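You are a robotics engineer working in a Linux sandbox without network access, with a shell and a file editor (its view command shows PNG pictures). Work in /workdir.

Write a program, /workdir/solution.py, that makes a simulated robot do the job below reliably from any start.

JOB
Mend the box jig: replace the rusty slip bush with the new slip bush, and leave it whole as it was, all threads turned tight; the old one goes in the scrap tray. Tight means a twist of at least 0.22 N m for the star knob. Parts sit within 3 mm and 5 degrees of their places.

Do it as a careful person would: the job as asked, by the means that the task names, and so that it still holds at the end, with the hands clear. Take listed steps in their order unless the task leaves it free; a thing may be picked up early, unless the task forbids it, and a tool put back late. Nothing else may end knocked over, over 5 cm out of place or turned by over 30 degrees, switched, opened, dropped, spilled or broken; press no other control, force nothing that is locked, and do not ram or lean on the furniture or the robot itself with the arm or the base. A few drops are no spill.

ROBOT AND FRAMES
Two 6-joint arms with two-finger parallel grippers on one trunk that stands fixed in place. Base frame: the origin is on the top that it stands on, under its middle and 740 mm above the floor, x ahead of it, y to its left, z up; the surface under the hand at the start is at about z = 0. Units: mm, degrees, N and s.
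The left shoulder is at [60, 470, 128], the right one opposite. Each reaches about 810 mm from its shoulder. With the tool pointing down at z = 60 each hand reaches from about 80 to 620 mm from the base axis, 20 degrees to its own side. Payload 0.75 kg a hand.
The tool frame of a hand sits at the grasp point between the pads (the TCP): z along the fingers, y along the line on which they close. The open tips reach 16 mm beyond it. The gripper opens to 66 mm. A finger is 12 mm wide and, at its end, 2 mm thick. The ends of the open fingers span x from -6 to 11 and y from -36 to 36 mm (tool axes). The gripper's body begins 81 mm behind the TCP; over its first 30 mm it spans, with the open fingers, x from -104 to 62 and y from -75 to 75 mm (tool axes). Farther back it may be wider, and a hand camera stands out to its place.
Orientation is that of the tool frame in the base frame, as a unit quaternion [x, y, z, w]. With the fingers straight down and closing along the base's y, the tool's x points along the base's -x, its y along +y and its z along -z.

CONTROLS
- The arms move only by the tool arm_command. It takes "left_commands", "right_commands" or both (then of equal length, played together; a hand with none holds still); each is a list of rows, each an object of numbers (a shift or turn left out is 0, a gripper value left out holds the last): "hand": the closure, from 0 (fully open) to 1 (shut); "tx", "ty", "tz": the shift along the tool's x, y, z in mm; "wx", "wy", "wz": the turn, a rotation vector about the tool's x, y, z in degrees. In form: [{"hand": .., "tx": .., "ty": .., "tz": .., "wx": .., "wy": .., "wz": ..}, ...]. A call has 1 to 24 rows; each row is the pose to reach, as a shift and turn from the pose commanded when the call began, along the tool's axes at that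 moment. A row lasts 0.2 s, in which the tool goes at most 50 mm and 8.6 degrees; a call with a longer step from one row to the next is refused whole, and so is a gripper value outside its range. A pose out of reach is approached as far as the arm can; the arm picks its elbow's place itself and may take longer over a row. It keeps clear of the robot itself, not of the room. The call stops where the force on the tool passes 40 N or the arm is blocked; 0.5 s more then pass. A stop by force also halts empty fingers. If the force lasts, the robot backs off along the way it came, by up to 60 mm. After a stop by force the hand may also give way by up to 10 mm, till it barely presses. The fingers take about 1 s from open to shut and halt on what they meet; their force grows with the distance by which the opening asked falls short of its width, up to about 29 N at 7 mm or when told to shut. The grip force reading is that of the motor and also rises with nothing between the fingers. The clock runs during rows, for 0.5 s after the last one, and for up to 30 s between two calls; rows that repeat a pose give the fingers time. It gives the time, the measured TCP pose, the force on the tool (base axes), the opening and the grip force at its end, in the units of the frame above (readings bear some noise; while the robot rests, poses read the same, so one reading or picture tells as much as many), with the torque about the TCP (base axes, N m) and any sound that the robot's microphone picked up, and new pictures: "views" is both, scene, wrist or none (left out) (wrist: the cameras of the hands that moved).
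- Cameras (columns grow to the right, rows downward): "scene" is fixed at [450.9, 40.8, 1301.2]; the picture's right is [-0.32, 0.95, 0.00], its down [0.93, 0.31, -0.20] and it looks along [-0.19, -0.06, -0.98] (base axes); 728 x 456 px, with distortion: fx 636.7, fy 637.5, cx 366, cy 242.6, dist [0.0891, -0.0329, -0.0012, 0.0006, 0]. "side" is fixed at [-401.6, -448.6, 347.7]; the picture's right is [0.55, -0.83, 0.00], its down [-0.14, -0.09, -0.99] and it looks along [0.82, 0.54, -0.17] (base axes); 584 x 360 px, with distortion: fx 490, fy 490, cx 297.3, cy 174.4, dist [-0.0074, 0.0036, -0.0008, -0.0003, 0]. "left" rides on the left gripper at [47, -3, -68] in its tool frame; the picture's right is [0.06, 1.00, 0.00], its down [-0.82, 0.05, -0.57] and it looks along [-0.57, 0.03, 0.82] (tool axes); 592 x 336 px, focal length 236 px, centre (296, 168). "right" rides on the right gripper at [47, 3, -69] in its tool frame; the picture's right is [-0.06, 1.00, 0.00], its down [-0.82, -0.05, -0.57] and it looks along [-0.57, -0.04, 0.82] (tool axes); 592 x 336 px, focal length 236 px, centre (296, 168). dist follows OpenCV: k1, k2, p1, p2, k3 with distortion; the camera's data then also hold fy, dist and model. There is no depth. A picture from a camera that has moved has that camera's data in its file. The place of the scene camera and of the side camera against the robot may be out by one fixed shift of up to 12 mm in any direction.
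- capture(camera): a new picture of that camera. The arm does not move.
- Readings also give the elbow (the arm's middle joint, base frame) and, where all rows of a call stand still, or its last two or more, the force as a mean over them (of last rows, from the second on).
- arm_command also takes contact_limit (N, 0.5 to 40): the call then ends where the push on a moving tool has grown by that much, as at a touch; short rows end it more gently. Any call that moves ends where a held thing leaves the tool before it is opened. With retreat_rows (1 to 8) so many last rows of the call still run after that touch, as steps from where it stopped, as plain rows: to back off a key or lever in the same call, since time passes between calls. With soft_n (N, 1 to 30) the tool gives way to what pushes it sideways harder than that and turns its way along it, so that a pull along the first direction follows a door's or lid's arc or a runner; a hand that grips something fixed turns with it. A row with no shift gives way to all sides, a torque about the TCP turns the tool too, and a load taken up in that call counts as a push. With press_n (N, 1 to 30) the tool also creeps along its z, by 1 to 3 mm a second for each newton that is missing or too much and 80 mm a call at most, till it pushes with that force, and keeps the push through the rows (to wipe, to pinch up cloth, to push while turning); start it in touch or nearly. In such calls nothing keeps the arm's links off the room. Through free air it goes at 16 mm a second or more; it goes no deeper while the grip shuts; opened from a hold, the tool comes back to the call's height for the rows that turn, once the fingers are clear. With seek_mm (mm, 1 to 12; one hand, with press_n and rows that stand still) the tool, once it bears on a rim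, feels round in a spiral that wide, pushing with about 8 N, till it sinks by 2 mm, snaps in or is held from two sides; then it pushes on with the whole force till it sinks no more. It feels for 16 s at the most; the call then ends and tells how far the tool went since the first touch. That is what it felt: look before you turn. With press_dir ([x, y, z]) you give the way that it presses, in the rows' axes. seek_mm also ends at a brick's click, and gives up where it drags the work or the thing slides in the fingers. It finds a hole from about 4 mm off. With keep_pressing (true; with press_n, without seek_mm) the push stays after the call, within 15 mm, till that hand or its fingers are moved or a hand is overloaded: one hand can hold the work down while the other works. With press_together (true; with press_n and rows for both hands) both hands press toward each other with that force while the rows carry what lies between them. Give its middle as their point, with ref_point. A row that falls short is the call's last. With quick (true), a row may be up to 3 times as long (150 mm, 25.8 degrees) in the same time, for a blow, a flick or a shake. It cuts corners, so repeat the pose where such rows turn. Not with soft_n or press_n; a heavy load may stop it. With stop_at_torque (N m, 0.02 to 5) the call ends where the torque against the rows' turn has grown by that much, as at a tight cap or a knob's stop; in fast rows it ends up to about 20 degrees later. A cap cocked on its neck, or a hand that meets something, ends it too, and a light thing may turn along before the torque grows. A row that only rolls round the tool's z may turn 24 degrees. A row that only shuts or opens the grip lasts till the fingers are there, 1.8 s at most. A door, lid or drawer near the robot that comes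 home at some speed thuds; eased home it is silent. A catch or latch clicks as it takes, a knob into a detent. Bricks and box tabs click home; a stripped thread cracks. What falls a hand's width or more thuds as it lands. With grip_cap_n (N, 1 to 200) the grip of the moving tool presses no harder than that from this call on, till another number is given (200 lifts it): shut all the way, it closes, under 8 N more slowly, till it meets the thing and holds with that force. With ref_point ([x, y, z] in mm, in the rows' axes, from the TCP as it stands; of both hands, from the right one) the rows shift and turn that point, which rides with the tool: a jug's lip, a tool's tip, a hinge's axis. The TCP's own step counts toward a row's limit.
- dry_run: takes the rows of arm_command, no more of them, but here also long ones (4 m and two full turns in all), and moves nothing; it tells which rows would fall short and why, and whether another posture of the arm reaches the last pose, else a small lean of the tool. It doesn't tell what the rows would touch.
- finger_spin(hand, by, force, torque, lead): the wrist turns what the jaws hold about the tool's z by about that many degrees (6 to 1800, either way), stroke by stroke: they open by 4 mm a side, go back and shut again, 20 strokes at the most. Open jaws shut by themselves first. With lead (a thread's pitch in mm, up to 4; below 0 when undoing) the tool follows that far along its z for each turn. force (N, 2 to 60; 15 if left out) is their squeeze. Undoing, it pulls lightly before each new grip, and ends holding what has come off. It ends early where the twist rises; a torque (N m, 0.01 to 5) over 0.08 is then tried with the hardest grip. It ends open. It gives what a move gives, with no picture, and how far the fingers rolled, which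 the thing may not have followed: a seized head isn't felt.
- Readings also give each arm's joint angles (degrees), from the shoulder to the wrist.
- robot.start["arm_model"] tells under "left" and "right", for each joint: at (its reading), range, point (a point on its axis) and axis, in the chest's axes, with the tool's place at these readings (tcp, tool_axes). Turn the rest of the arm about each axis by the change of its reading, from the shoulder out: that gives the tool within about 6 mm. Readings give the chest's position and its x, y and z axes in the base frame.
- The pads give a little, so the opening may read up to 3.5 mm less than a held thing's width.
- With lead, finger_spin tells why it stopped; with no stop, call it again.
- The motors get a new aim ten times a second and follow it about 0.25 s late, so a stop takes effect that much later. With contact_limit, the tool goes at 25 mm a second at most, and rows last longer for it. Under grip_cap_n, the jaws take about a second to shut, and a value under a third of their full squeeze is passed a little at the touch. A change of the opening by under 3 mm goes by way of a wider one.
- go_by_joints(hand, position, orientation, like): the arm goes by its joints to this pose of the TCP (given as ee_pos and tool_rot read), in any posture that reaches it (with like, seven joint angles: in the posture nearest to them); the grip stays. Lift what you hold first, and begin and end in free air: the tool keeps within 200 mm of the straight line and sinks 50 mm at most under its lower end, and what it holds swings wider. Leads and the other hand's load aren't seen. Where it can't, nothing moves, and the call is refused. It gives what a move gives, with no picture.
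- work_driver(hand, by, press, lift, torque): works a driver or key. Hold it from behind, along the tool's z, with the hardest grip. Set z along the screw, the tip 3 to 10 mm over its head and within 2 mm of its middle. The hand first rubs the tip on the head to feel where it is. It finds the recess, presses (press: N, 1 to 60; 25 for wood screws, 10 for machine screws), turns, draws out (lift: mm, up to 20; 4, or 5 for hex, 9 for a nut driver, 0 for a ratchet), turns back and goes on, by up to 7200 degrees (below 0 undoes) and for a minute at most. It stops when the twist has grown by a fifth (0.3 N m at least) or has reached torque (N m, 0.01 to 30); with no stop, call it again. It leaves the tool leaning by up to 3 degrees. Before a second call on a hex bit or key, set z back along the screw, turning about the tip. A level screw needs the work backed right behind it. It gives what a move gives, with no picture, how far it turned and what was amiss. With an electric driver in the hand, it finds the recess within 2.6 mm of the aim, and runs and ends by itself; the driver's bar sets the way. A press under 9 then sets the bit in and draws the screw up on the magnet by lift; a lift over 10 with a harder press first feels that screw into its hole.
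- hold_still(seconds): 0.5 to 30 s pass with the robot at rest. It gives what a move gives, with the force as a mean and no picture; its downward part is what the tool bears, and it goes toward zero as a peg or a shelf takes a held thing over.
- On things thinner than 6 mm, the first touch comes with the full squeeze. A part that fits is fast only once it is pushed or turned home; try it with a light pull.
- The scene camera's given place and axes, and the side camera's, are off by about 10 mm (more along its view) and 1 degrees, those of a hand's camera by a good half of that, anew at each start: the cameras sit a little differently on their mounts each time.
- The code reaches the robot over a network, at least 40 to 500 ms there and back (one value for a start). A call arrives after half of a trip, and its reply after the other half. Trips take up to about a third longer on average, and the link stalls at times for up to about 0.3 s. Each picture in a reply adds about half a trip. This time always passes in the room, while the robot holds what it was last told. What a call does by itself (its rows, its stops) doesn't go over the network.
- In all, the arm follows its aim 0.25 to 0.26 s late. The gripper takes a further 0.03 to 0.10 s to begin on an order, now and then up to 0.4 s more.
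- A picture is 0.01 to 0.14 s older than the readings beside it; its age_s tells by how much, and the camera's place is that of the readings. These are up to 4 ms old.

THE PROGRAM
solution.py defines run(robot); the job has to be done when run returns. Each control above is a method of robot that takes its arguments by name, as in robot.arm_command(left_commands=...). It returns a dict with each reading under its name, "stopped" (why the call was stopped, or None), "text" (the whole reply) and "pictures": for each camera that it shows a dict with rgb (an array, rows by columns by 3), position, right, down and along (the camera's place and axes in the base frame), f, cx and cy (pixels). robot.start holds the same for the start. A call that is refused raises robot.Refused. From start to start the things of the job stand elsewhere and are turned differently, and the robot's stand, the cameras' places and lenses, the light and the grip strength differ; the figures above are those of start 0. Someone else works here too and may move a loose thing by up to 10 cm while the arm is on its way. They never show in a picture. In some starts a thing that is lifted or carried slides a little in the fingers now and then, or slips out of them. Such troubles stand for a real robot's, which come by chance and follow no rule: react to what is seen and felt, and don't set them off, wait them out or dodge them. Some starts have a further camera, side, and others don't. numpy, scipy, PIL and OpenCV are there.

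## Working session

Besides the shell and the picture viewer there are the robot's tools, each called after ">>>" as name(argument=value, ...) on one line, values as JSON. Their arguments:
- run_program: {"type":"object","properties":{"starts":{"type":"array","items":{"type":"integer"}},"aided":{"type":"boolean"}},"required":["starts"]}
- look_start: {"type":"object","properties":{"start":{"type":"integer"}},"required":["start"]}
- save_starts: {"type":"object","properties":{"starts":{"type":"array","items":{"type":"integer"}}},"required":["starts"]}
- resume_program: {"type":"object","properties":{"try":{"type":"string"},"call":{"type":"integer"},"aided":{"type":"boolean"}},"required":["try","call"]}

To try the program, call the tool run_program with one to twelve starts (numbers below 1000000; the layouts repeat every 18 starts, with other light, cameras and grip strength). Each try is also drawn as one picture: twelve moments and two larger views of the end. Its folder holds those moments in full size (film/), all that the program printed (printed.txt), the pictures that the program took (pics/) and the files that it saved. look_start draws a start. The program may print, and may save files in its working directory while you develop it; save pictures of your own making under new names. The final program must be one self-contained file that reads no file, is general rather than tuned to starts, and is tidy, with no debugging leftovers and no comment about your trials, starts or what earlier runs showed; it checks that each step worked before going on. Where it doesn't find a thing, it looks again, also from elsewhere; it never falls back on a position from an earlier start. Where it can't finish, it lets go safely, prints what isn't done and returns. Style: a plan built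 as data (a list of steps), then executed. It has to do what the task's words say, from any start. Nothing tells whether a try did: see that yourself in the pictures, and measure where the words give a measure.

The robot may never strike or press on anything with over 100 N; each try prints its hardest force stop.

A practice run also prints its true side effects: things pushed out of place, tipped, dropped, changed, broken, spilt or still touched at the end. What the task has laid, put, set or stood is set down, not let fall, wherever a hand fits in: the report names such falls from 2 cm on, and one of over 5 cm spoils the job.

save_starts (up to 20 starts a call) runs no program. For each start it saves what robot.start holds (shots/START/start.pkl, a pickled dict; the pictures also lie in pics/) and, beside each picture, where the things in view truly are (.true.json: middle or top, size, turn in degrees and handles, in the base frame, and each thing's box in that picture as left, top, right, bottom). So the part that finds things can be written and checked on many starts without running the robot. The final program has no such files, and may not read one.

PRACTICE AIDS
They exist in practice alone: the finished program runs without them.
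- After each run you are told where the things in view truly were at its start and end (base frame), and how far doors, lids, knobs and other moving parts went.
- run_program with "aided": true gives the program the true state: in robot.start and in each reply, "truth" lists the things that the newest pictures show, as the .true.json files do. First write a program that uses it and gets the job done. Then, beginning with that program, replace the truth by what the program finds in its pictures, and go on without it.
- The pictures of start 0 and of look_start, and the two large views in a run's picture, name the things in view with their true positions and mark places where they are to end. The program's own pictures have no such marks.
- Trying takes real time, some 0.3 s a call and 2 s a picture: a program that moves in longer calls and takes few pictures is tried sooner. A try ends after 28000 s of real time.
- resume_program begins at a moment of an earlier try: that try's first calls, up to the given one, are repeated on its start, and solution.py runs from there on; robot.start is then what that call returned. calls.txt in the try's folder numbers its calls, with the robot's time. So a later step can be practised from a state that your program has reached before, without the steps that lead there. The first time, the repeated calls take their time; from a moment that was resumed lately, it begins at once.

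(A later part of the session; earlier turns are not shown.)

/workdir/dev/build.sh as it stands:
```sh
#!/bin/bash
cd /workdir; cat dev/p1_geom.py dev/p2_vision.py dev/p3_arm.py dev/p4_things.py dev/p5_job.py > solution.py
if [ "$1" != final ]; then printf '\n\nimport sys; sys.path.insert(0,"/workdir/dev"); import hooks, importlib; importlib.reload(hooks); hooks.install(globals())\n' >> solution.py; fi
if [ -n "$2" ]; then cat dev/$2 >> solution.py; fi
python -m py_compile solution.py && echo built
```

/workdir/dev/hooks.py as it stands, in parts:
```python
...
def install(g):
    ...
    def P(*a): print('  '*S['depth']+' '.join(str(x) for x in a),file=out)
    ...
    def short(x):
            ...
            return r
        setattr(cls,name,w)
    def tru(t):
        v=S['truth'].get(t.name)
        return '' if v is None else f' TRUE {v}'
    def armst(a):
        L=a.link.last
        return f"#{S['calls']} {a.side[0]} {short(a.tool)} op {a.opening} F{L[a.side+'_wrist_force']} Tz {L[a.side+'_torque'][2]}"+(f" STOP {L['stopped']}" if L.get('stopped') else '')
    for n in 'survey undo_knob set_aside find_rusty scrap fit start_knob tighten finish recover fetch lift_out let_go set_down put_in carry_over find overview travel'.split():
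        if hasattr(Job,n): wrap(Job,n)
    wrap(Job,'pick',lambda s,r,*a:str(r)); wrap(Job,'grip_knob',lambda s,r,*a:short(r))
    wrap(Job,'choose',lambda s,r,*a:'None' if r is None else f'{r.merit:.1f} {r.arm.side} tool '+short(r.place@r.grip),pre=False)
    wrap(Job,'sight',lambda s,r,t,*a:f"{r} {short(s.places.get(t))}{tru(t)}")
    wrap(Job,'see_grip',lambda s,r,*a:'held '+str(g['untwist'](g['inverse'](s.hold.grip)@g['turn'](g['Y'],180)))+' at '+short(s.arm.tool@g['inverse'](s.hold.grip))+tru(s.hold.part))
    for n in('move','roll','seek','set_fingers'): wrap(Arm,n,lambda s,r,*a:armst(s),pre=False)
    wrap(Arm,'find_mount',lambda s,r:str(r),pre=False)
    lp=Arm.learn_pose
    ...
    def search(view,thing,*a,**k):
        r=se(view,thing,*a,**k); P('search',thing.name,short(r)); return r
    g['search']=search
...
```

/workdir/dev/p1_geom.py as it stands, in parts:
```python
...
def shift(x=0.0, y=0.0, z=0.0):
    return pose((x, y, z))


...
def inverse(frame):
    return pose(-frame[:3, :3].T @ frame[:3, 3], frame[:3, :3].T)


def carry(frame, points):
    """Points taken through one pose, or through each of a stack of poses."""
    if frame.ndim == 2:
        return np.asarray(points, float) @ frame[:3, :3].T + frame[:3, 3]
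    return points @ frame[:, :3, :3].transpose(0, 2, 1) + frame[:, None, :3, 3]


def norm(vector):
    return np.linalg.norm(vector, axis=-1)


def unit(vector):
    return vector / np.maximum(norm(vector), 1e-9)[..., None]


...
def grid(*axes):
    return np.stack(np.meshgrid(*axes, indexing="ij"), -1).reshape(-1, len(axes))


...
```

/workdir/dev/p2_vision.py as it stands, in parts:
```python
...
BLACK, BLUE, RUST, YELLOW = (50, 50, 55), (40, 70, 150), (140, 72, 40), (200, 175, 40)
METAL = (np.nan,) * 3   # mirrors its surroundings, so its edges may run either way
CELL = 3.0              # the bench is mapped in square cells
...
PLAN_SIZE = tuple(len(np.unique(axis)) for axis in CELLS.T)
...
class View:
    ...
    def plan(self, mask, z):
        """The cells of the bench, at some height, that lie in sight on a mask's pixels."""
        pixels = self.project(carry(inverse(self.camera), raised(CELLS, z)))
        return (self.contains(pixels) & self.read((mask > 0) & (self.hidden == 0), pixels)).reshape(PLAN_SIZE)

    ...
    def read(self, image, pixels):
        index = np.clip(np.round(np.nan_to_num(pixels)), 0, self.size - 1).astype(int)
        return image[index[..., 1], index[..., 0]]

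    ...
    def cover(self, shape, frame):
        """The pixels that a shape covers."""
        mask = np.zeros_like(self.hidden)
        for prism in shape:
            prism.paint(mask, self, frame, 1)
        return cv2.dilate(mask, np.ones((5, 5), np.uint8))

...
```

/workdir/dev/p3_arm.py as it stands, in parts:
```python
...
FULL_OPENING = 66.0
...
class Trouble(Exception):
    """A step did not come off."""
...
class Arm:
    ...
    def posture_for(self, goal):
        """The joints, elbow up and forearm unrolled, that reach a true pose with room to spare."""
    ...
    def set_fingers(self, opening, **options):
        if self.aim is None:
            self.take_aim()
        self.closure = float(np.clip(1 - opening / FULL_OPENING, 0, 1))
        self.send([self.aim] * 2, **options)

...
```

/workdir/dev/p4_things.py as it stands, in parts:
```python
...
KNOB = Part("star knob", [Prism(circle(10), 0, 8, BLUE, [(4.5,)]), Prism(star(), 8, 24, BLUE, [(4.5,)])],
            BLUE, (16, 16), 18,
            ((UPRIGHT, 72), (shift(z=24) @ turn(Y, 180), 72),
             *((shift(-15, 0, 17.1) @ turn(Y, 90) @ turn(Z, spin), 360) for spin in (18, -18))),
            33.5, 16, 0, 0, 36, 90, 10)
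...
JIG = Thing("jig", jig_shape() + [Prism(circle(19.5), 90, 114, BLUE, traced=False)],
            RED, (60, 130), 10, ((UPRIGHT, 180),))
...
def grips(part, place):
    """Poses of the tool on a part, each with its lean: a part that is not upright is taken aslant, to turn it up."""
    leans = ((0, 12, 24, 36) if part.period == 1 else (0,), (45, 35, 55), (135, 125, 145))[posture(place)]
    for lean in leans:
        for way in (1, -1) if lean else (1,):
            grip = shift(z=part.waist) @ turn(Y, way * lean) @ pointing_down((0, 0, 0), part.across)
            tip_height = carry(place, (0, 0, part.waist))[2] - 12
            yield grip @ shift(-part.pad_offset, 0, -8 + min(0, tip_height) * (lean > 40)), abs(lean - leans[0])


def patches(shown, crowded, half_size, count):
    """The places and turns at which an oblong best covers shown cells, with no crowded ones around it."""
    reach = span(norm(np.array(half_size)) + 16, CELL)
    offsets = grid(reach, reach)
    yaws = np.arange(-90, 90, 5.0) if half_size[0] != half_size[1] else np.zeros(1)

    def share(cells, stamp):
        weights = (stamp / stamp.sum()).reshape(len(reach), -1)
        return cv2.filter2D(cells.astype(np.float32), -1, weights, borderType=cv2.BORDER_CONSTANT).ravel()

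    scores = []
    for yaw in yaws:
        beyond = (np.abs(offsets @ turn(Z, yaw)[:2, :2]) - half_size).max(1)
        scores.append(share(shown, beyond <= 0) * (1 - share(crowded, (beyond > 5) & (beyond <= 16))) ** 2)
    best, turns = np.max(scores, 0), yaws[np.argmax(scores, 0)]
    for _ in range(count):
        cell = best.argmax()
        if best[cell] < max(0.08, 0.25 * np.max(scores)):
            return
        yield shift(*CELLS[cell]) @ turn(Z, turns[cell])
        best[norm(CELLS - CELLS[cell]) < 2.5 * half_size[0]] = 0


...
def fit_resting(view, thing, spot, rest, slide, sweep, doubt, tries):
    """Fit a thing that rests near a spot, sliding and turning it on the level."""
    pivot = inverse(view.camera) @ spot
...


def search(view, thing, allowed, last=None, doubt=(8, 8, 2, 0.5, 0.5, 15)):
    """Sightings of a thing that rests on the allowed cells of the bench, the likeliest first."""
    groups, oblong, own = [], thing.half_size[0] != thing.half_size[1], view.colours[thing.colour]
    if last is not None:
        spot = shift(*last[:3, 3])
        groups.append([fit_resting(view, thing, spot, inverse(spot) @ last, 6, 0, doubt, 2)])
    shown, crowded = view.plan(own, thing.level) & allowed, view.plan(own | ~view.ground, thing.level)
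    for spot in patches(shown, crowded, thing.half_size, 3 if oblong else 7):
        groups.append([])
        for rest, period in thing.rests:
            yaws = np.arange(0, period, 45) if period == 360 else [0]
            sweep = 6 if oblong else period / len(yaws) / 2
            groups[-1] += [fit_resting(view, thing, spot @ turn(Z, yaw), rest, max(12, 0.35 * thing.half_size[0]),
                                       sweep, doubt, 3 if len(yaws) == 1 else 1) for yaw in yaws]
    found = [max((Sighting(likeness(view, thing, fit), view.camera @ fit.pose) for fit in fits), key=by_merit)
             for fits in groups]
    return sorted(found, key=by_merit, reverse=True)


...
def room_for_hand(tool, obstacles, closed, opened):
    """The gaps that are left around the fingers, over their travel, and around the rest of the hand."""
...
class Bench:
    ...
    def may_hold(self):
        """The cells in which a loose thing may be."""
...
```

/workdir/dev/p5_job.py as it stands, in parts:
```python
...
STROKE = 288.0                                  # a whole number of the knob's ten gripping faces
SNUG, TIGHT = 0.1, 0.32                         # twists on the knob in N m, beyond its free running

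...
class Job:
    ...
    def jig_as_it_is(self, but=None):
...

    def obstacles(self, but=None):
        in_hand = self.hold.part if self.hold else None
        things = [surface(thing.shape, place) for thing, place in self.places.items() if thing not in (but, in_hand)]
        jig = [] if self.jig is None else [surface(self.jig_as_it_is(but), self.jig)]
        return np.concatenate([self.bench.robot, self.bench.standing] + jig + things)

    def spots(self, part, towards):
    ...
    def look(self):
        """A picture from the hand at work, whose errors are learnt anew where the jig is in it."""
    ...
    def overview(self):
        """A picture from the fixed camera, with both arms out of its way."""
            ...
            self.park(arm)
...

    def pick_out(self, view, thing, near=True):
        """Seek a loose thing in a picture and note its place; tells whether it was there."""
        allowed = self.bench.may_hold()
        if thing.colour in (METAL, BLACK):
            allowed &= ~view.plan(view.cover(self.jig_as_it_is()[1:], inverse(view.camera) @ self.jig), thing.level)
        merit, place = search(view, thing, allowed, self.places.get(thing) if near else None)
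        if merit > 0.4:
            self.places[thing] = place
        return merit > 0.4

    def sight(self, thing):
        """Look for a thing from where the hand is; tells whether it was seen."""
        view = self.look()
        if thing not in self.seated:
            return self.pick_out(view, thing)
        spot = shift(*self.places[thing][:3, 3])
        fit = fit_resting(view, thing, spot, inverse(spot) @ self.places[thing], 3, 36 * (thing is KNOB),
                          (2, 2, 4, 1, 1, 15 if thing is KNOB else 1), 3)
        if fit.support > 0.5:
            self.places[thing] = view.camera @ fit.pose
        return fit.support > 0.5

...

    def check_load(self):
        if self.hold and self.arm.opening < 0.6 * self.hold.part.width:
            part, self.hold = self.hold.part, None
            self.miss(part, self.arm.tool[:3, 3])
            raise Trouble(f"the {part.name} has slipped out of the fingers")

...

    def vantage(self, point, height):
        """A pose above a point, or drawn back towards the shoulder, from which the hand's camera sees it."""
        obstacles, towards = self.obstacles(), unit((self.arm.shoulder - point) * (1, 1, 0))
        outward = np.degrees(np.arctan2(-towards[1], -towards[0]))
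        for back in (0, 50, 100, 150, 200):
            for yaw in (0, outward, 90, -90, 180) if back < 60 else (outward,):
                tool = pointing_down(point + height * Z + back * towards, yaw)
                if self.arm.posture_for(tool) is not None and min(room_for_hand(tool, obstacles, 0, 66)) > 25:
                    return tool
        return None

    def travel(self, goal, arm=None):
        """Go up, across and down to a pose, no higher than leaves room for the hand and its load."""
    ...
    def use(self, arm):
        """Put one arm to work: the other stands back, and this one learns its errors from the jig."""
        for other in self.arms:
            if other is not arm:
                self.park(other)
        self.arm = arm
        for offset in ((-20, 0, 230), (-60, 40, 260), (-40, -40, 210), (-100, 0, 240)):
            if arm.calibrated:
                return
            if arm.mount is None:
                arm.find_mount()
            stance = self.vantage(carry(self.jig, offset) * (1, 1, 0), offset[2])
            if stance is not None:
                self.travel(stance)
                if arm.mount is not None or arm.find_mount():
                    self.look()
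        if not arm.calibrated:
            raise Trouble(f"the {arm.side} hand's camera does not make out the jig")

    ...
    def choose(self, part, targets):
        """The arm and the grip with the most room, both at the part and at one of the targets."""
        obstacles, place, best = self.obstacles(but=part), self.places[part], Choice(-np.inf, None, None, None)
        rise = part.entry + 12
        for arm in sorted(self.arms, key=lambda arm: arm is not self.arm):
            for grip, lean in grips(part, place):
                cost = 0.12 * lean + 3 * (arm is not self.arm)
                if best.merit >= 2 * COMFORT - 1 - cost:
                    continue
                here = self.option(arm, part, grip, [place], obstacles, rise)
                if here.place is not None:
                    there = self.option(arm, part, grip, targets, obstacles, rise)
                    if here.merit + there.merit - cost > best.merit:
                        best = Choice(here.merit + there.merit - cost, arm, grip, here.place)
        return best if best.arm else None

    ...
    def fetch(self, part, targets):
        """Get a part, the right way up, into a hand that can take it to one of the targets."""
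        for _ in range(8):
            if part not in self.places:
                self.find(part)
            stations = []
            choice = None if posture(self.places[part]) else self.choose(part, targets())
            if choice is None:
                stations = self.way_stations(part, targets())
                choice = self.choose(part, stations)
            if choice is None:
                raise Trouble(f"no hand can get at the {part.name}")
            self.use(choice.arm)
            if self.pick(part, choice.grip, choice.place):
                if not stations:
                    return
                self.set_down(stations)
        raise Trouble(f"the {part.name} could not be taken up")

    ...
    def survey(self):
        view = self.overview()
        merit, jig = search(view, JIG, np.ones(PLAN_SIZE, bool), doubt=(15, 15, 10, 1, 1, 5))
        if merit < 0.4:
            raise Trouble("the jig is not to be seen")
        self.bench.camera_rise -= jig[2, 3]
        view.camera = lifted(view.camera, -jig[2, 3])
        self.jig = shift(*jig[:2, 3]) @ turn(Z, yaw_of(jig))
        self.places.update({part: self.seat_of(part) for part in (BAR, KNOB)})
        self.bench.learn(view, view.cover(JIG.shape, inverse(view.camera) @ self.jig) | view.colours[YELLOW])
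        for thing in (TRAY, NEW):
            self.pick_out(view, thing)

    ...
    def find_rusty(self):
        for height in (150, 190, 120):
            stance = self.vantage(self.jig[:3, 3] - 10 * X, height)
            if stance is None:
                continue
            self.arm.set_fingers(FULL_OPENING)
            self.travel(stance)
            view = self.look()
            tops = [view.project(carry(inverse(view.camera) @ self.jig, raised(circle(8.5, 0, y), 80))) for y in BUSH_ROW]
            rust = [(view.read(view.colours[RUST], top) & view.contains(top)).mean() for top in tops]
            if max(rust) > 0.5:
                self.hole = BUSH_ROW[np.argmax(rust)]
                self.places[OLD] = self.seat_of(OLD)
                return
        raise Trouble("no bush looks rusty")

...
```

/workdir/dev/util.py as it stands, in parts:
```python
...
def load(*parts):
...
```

View /tmp/m.png

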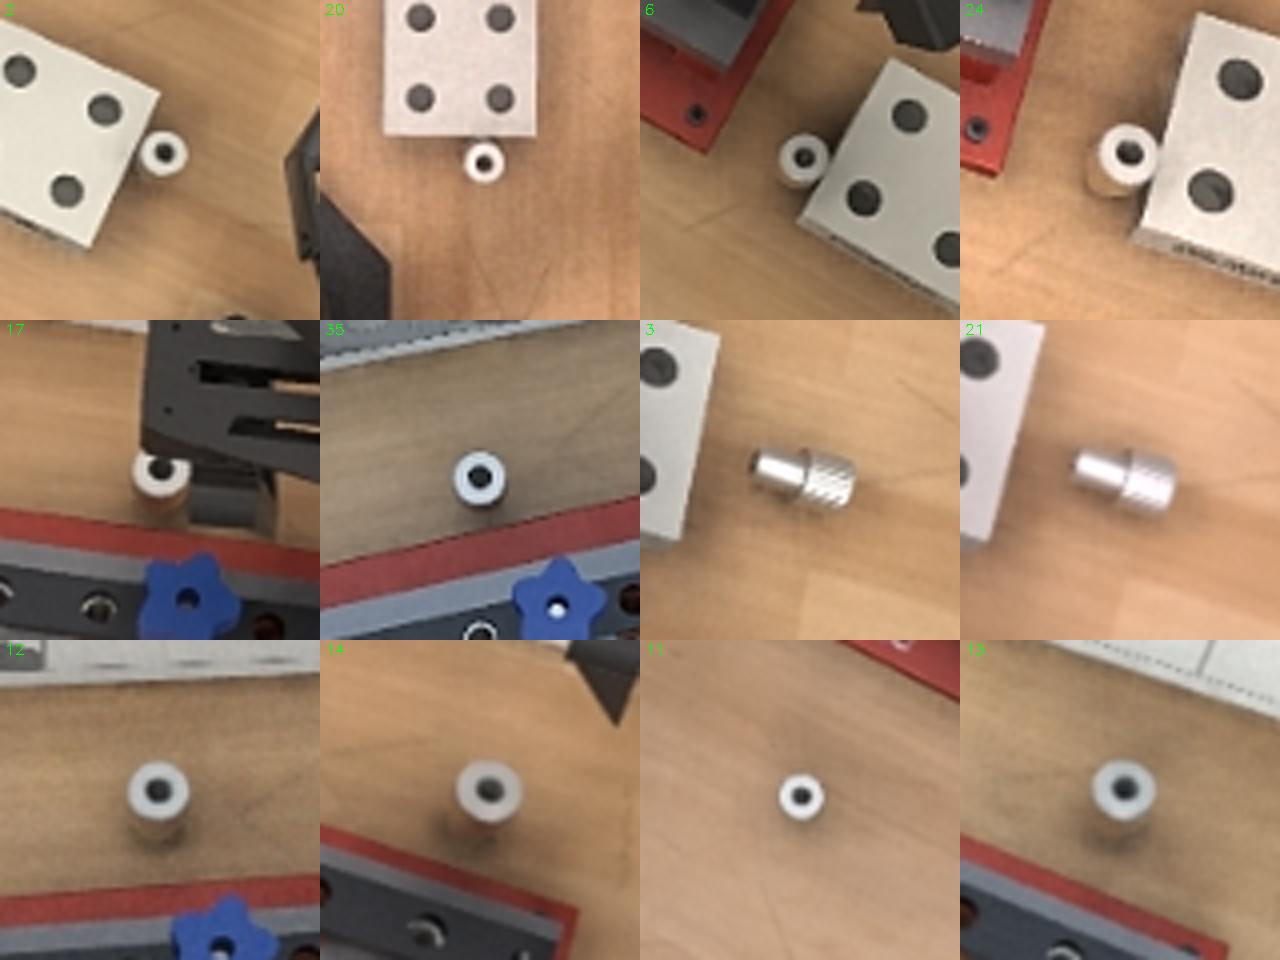

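```bash
cd /workdir && python - <<'E'
import json,glob
for s in (2,6,3):
    T=json.load(open(glob.glob(f'/workdir/shots/{s}/pics/*scene.true.json')[0])); T=T if isinstance(T,list) else T['things']
    print(s)
    for t in T: print('  ',{k:v for k,v in t.items() if k not in('box','handles')})
E
```

```text
2
   {'name': 'slip bush', 'centre': [222.0, 2.0, 62.0], 'size': [24.0, 24.0, 36.0], 'yaw': -90.0, 'tilt': 0, 'foot_top_z': [44.0, 80.0]}
   {'name': 'slip bush', 'centre': [222.0, -38.0, 62.0], 'size': [24.0, 24.0, 36.0], 'yaw': -90.0, 'tilt': 0, 'foot_top_z': [44.0, 80.0]}
   {'name': 'new slip bush', 'centre': [215.0, -360.0, 18.0], 'size': [24.0, 24.0, 36.0], 'yaw': 78.0, 'tilt': 0, 'foot_top_z': [0.0, 36.0]}
   {'name': 'slip bush', 'centre': [222.0, -142.0, 62.0], 'size': [24.0, 24.0, 36.0], 'yaw': -90.0, 'tilt': 0, 'foot_top_z': [44.0, 80.0]}
   {'name': 'keeper bar', 'centre': [222.0, -70.0, 85.0], 'size': [228.0, 22.0, 10.0], 'yaw': -90.0, 'tilt': 0, 'foot_top_z': [80.0, 90.0]}
   {'name': 'star knob', 'centre': [222.0, -70.0, 102.0], 'size': [36.0, 34.0, 24.0], 'yaw': -90.0, 'tilt': 0, 'foot_top_z': [90.0, 114.0]}
   {'name': 'rusty slip bush', 'centre': [222.0, -102.0, 62.0], 'size': [24.0, 24.0, 36.0], 'yaw': -90.0, 'tilt': 0, 'foot_top_z': [44.0, 80.0]}
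   {'name': 'scrap tray', 'top': [192.0, 200.0, 4.0], 'size': [144.0, 104.0], 'yaw': -90.0}
   {'name': 'leaflet', 'centre': [433.0, -165.0, 133.0], 'size': [420.0, 193.0, 265.0], 'yaw': -75.0, 'tilt': 0, 'foot_top_z': [0.0, 265.0]}
   {'name': 'scrap tray', 'centre': [192.0, 200.0, 18.0], 'size': [150.0, 110.0, 35.0], 'yaw': -90.0, 'tilt': 0, 'foot_top_z': [0.0, 35.0]}
6
   {'name': 'slip bush', 'centre': [322.0, 102.0, 62.0], 'size': [24.0, 24.0, 36.0], 'yaw': -90.0, 'tilt': 0, 'foot_top_z': [44.0, 80.0]}
   {'name': 'slip bush', 'centre': [322.0, 62.0, 62.0], 'size': [24.0, 24.0, 36.0], 'yaw': -90.0, 'tilt': 0, 'foot_top_z': [44.0, 80.0]}
   {'name': 'new slip bush', 'centre': [278.0, -141.0, 18.0], 'size': [24.0, 24.0, 36.0], 'yaw': -56.0, 'tilt': 0, 'foot_top_z': [0.0, 36.0]}
   {'name': 'slip bush', 'centre': [322.0, -42.0, 62.0], 'size': [24.0, 24.0, 36.0], 'yaw': -90.0, 'tilt': 0, 'foot_top_z': [44.0, 80.0]}
   {'name': 'keeper bar', 'centre': [322.0, 30.0, 85.0], 'size': [228.0, 22.0, 10.0], 'yaw': -90.0, 'tilt': 0, 'foot_top_z': [80.0, 90.0]}
   {'name': 'star knob', 'centre': [322.0, 30.0, 102.0], 'size': [36.0, 34.0, 24.0], 'yaw': -90.0, 'tilt': 0, 'foot_top_z': [90.0, 114.0]}
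   {'name': 'rusty slip bush', 'centre': [322.0, -2.0, 62.0], 'size': [24.0, 24.0, 36.0], 'yaw': -90.0, 'tilt': 0, 'foot_top_z': [44.0, 80.0]}
   {'name': 'scrap tray', 'top': [292.0, 300.0, 4.0], 'size': [144.0, 104.0], 'yaw': -90.0}
   {'name': 'scrap tray', 'centre': [292.0, 300.0, 18.0], 'size': [150.0, 110.0, 35.0], 'yaw': -90.0, 'tilt': 0, 'foot_top_z': [0.0, 35.0]}
   {'name': 'leaflet', 'centre': [569.0, 12.0, 133.0], 'size': [420.0, 193.0, 265.0], 'yaw': -92.0, 'tilt': 0, 'foot_top_z': [0.0, 265.0]}
3
   {'name': 'slip bush', 'centre': [322.0, -48.0, 62.0], 'size': [24.0, 24.0, 36.0], 'yaw': -90.0, 'tilt': 0, 'foot_top_z': [44.0, 80.0]}
   {'name': 'slip bush', 'centre': [322.0, -88.0, 62.0], 'size': [24.0, 24.0, 36.0], 'yaw': -90.0, 'tilt': 0, 'foot_top_z': [44.0, 80.0]}
   {'name': 'new slip bush', 'centre': [303.0, -440.0, 12.0], 'size': [24.0, 24.0, 36.0], 'yaw': 1.0, 'tilt': 90, 'foot_top_z': [-4.0, 28.0]}
   {'name': 'slip bush', 'centre': [322.0, -192.0, 62.0], 'size': [24.0, 24.0, 36.0], 'yaw': -90.0, 'tilt': 0, 'foot_top_z': [44.0, 80.0]}
   {'name': 'keeper bar', 'centre': [322.0, -120.0, 85.0], 'size': [228.0, 22.0, 10.0], 'yaw': -90.0, 'tilt': 0, 'foot_top_z': [80.0, 90.0]}
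   {'name': 'star knob', 'centre': [322.0, -120.0, 102.0], 'size': [36.0, 34.0, 24.0], 'yaw': -90.0, 'tilt': 0, 'foot_top_z': [90.0, 114.0]}
   {'name': 'rusty slip bush', 'centre': [322.0, -152.0, 62.0], 'size': [24.0, 24.0, 36.0], 'yaw': -90.0, 'tilt': 0, 'foot_top_z': [44.0, 80.0]}
   {'name': 'scrap tray', 'top': [292.0, 150.0, 4.0], 'size': [144.0, 104.0], 'yaw': -90.0}
   {'name': 'dust cap', 'centre': [304.0, 535.0, 9.0], 'size': [18.0, 18.0, 18.0], 'yaw': 0.0, 'tilt': 0, 'foot_top_z': [0.0, 18.0]}
   {'name': 'dust cap', 'centre': [242.0, 535.0, 9.0], 'size': [18.0, 18.0, 18.0], 'yaw': 0.0, 'tilt': 0, 'foot_top_z': [0.0, 18.0]}
   {'name': 'dust cap', 'centre': [366.0, 535.0, 9.0], 'size': [18.0, 18.0, 18.0], 'yaw': 0.0, 'tilt': 0, 'foot_top_z': [0.0, 18.0]}
   {'name': 'dust cap', 'centre': [428.0, 535.0, 9.0], 'size': [18.0, 18.0, 18.0], 'yaw': 0.0, 'tilt': 0, 'foot_top_z': [0.0, 18.0]}
   {'name': 'cream clamp block', 'centre': [257.0, 644.0, 8.0], 'size': [22.0, 136.0, 16.0], 'yaw': -90.0, 'tilt': 0, 'foot_top_z': [0.0, 16.0]}
   {'name': 'cream clamp block', 'centre': [423.0, 644.0, 8.0], 'size': [22.0, 136.0, 16.0], 'yaw': -90.0, 'tilt': 0, 'foot_top_z': [0.0, 16.0]}
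   {'name': 'brown clamp block', 'centre': [257.0, 698.0, 12.0], 'size': [22.0, 136.0, 24.0], 'yaw': -90.0, 'tilt': 0, 'foot_top_z': [0.0, 24.0]}
   {'name': 'brown clamp block', 'centre': [423.0, 698.0, 12.0], 'size': [22.0, 136.0, 24.0], 'yaw': -90.0, 'tilt': 0, 'foot_top_z': [0.0, 24.0]}
```

```bash
cd /workdir && python - <<'E'
p='dev/p4_things.py'; s=open(p).read()
s=s.replace('''def patches(shown, crowded, half_size, count):''','''def wide_parts(cells, radius):
    """The cells of a map that a disc reaches while it stays inside a patch, whose small holes do not count."""
    depth = ndimage.distance_transform_edt(ndimage.binary_closing(cells, np.ones((5, 5)))) * CELL
    return ndimage.distance_transform_edt(depth <= radius) * CELL <= radius if depth.max() > radius else depth < 0


def patches(shown, crowded, half_size, count):''')
s=s.replace('''    shown, crowded = view.plan(own, thing.level) & allowed, view.plan(own | ~view.ground, thing.level)
    for spot in patches(shown, crowded, thing.half_size, 3 if oblong else 7):
''','''    shown, crowded = view.plan(own, thing.level), view.plan(own | ~view.ground, thing.level)
    wide = wide_parts(shown, thing.half_size[0] + 10)
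    for spot in patches(shown & allowed & ~wide, crowded & ~wide, thing.half_size, 3 if oblong else 6):
''')
open(p,'w').write(s)
E
python dev/t2.py
```

```text
0 jig 0.61 rank 0 merit 0.89 err 0.4 post 0/0 false [(np.float64(0.31), [-61.0, -276.0], 1)] 4.7s
1 jig 0.80 rank 0 merit 0.61 err 0.7 post 0/0 false [(np.float64(0.2), [390.0, 212.0], 0)] 4.9s
2 jig 0.81 rank 0 merit 0.50 err 0.6 post 0/0 false [(np.float64(0.25), [390.0, 345.0], 2)] 4.2s
3 jig 0.92 rank 0 merit 0.55 err 5.6 post 1/90 false [(np.float64(0.33), [154.0, -114.0], 1)] 4.6s
4 jig 0.77 rank 0 merit 0.86 err 1.3 post 0/0 false [(np.float64(0.28), [241.0, -136.0], 1)] 4.5s
5 jig 0.73 rank 0 merit 0.71 err 1.5 post 0/0 false [(np.float64(0.22), [413.0, 444.0], 1)] 4.4s
6 jig 0.72 rank 0 merit 0.49 err 0.9 post 0/0 false [(np.float64(0.34), [200.0, -221.0], 2)] 4.8s
7 jig 0.79 rank 0 merit 0.70 err 0.8 post 0/0 false [(np.float64(0.32), [102.0, -139.0], 1)] 5.1s
8 jig 0.85 rank 0 merit 0.82 err 0.5 post 0/0 false [(np.float64(0.37), [22.0, -219.0], 1)] 4.7s
9 jig 0.87 rank 0 merit 0.69 err 0.7 post 0/0 false [(np.float64(0.26), [114.0, -160.0], 1)] 4.8s
10 jig 0.79 rank 0 merit 0.79 err 1.3 post 0/0 false [(np.float64(0.41), [151.0, -237.0], 1)] 4.0s
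11 jig 0.79 rank 0 merit 0.74 err 0.3 post 0/0 false [(np.float64(0.34), [150.0, -197.0], 1)] 4.6s
12 jig 0.86 rank 0 merit 0.69 err 0.6 post 0/0 false [(np.float64(0.39), [168.0, -227.0], 1)] 4.9s
13 jig 0.85 rank 0 merit 0.57 err 0.8 post 0/0 false [(np.float64(0.19), [381.0, -353.0], 1)] 4.7s
14 jig 0.90 rank 0 merit 0.47 err 0.6 post 0/0 false [(np.float64(0.33), [196.0, -137.0], 1)] 4.9s
15 jig 0.89 rank 0 merit 0.60 err 1.5 post 0/0 false [(np.float64(0.31), [111.0, -217.0], 1)] 4.8s
16 jig 0.80 rank 0 merit 0.64 err 0.9 post 0/0 false [(np.float64(0.24), [383.0, 531.0], 1)] 4.7s
17 jig 0.80 rank None merit 0.10 err 249.1 post 2/0 false [(np.float64(0.32), [130.0, -305.0], 1)] 5.0s
18 jig 0.79 rank 0 merit 0.86 err 0.4 post 0/0 false [(np.float64(0.46), [-53.0, -219.0], 1)] 4.5s
19 jig 0.80 rank 0 merit 0.56 err 0.8 post 0/0 false [(np.float64(0.21), [167.0, -98.0], 1)] 4.7s
20 jig 0.82 rank 0 merit 0.55 err 1.8 post 0/0 false [(np.float64(0.4), [205.0, -318.0], 1)] 4.6s
21 jig 0.88 rank 0 merit 0.43 err 2.8 post 1/90 false [(np.float64(0.35), [111.0, -112.0], 1)] 4.7s
22 jig 0.84 rank 0 merit 0.82 err 2.4 post 0/0 false [(np.float64(0.33), [89.0, -583.0], 1)] 4.7s
23 jig 0.79 rank 0 merit 0.63 err 0.8 post 0/0 false [(np.float64(0.25), [-330.0, -578.0], 1)] 4.8s
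24 jig 0.92 rank 0 merit 0.49 err 0.4 post 0/0 false [(np.float64(0.38), [169.0, -222.0], 1)] 5.0s
25 jig 0.87 rank 0 merit 0.60 err 0.4 post 0/0 false [(np.float64(0.29), [103.0, -137.0], 1)] 4.8s
26 jig 0.81 rank 0 merit 0.54 err 0.4 post 0/0 false [(np.float64(0.25), [379.0, 426.0], 1)] 4.2s
27 jig 0.77 rank 0 merit 0.71 err 1.7 post 0/0 false [(np.float64(0.3), [395.0, 343.0], 1)] 4.1s
28 jig 0.80 rank 0 merit 0.72 err 0.9 post 0/0 false [(np.float64(0.32), [276.0, -295.0], 1)] 4.2s
29 jig 0.87 rank 0 merit 0.64 err 0.3 post 0/0 false [(np.float64(0.35), [-31.0, -188.0], 1)] 4.4s
30 jig 0.70 rank 0 merit 0.62 err 0.6 post 0/0 false [(np.float64(0.25), [265.0, -221.0], 1)] 4.5s
31 jig 0.91 rank 0 merit 0.52 err 1.3 post 0/0 false [(np.float64(0.42), [322.0, -575.0], 1)] 4.3s
32 jig 0.62 rank 0 merit 0.67 err 0.4 post 0/0 false [(np.float64(0.46), [201.0, 220.0], 1)] 4.3s
33 jig 0.89 rank 0 merit 0.57 err 0.3 post 0/0 false [(np.float64(0.32), [163.0, -231.0], 2)] 4.5s
34 jig 0.86 rank 0 merit 0.63 err 1.7 post 0/0 false [(np.float64(0.36), [166.0, -180.0], 1)] 4.4s
35 jig 0.78 rank 0 merit 0.88 err 1.0 post 0/0 false [(np.float64(0.37), [-224.0, 43.0], 0)] 4.4s
39 jig 0.83 rank 0 merit 0.40 err 3.0 post 1/90 false [(np.float64(0.27), [-376.0, -572.0], 1)] 4.8s
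57 jig 0.87 rank 0 merit 0.44 err 2.8 post 1/90 false [(np.float64(0.33), [344.0, 280.0], 1)] 4.8s
```

```bash
cd /workdir && python - <<'E'
p='dev/p5_job.py'; s=open(p).read()
a=s.index('    def pick_out(self'); b=s.index('    def check_load(self)')
s=s[:a]+'''    def sightings(self, view, thing):
        """Where in a picture a loose thing may be, the likeliest place first."""
        allowed = self.bench.may_hold()
        if thing.colour in (METAL, BLACK):
            allowed &= ~view.plan(view.cover(self.jig_as_it_is()[1:], inverse(view.camera) @ self.jig), thing.level)
        return search(view, thing, allowed, self.places.get(thing))

    def pick_out(self, view, thing, least=SURE):
        """Seek a loose thing in a picture and note its place; tells whether it was there."""
        for merit, place in self.sightings(view, thing):
            if merit > least:
                self.places[thing] = place
                return True
        return False

    def sight(self, thing):
        """Look for a thing from where the hand is; tells whether it was seen."""
        view = self.look()
        if thing not in self.seated:
            return self.pick_out(view, thing)
        spot = shift(*self.places[thing][:3, 3])
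        fit = fit_resting(view, thing, spot, inverse(spot) @ self.places[thing], 3, 36 * (thing is KNOB),
                          (2, 2, 4, 1, 1, 15 if thing is KNOB else 1), 3)
        if fit.support > 0.5:
            self.places[thing] = view.camera @ fit.pose
        return fit.support > 0.5

    def miss(self, thing, point):
        self.places.pop(thing, None)
        self.seated.discard(thing)
        self.lost_at = point * (1, 1, 0)

    def stand_over(self, point, height):
        """Bring the camera of a free hand over a point; tells whether one could get there."""
        for arm in sorted(self.arms, key=lambda arm: norm(arm.shoulder - point) + 120 * (arm is not self.arm)):
            if self.vantage(arm, point, height) is not None:
                self.use(arm)
                arm.set_fingers(FULL_OPENING)
                self.travel(self.vantage(arm, point, height))
                return True
        return False

    def views_around(self, point):
        """Pictures of the bench: from over a point, from the fixed camera, then from all over."""
        if self.stand_over(point, 200):
            yield self.look()
        yield self.overview()
        for other in sorted(grid((100, 220, 340), np.arange(-540, 400, 180), [0]), key=lambda p: norm(p - point)):
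            if self.stand_over(other, 200):
                yield self.look()

    def find(self, thing):
        """Seek a thing that has gone, and make sure of it by a close look."""
        tried = []
        for view in self.views_around(self.jig[:3, 3] if self.lost_at is None else self.lost_at):
            for merit, place in self.sightings(view, thing)[:3]:
                point = place[:3, 3]
                if merit > 0.3 and all(norm(point - other) > 25 for other in tried):
                    tried.append(point)
                    self.places[thing] = place
                    if self.stand_over(point, 90 + thing.half_size[1]) and self.sight(thing):
                        return
                    del self.places[thing]
        raise Trouble(f"the {thing.name} is nowhere to be seen")

'''+s[b:]
s=s.replace('''    def vantage(self, point, height):''','''    def vantage(self, arm, point, height):''')
s=s.replace('''unit((self.arm.shoulder - point) * (1, 1, 0))''','''unit((arm.shoulder - point) * (1, 1, 0))''')
s=s.replace('''if self.arm.posture_for(tool) is not None and min(room_for_hand(tool, obstacles, 0, 66)) > 25:''','''if arm.posture_for(tool) is not None and min(room_for_hand(tool, obstacles, 0, 66)) > 25:''')
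s=s.replace('''stance = self.vantage(carry(self.jig, offset) * (1, 1, 0), offset[2])''','''stance = self.vantage(arm, carry(self.jig, offset) * (1, 1, 0), offset[2])''')
s=s.replace('''            stance = self.vantage(self.jig[:3, 3] - 10 * X, height)
            if stance is None:
                continue
            self.arm.set_fingers(FULL_OPENING)
            self.travel(stance)
''','''            if not self.stand_over(self.jig[:3, 3] - 10 * X, height):
                continue
''')
s=s.replace('''        merit, jig = search(view, JIG, np.ones(PLAN_SIZE, bool), doubt=(15, 15, 10, 1, 1, 5))
        if merit < 0.4:
            raise Trouble("the jig is not to be seen")
''','''        found = search(view, JIG, np.ones(PLAN_SIZE, bool), doubt=(15, 15, 10, 1, 1, 5))
        if not found or found[0].merit < 0.4:
            raise Trouble("the jig is not to be seen")
        jig = found[0].place
''')
s=s.replace('''            self.pick_out(view, thing)

    def undo_knob''','''            self.pick_out(view, thing, 0.38)

    def undo_knob''')
s=s.replace('''SNUG, TIGHT =''','''SURE = 0.48                                     # the likeness by which a close look makes sure of a thing
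SNUG, TIGHT =''')
s=s.replace('''            if choice is None:
                raise Trouble(f"no hand can get at the {part.name}")
''','''            if choice is None:
                if part not in self.seated:
                    self.miss(part, self.places[part][:3, 3])
                raise Trouble(f"no hand can get at the {part.name}")
''')
s=s.replace('''        return np.concatenate([self.bench.robot, self.bench.standing] + jig + things)
''','''        standing = self.bench.standing
        if but in self.places and but is not in_hand:
            standing = standing[norm(standing[:, :2] - self.places[but][:2, 3]) > 20]
        return np.concatenate([self.bench.robot, standing] + jig + things)
''')
open(p,'w').write(s)
p='dev/p4_things.py'; s=open(p).read()
s=s.replace('''    """Poses of the tool on a part, each with its lean: a part that is not upright is taken aslant, to turn it up."""
''','''    """Poses of the tool on a part, each with its cost; a part that is not upright is taken aslant, to turn it up."""
''')
s=s.replace('''            yield grip @ shift(-part.pad_offset, 0, -8 + min(0, tip_height) * (lean > 40)), abs(lean - leans[0])
''','''            yield grip @ shift(-part.pad_offset, 0, -8 + min(0, tip_height) * (lean > 40)), 0.12 * abs(lean - leans[0])
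            if not lean and part.period == 1:
                yield grip @ shift(-part.pad_offset, 0, -13), 4
''')
open(p,'w').write(s)
p='dev/p5_job.py'; s=open(p).read()
s=s.replace('''            for grip, lean in grips(part, place):
                cost = 0.12 * lean + 3 * (arm is not self.arm)
''','''            for grip, cost in grips(part, place):
                cost += 3 * (arm is not self.arm)
''')
open(p,'w').write(s)
p='dev/hooks.py'; s=open(p).read()
s=s.replace("P('search',thing.name,short(r)); return r","P('search',thing.name,short(r[:2])); return r")
s=s.replace("'survey undo_knob","'stand_over survey undo_knob")
open(p,'w').write(s)
E
dev/build.sh dev
```

```text
built
```

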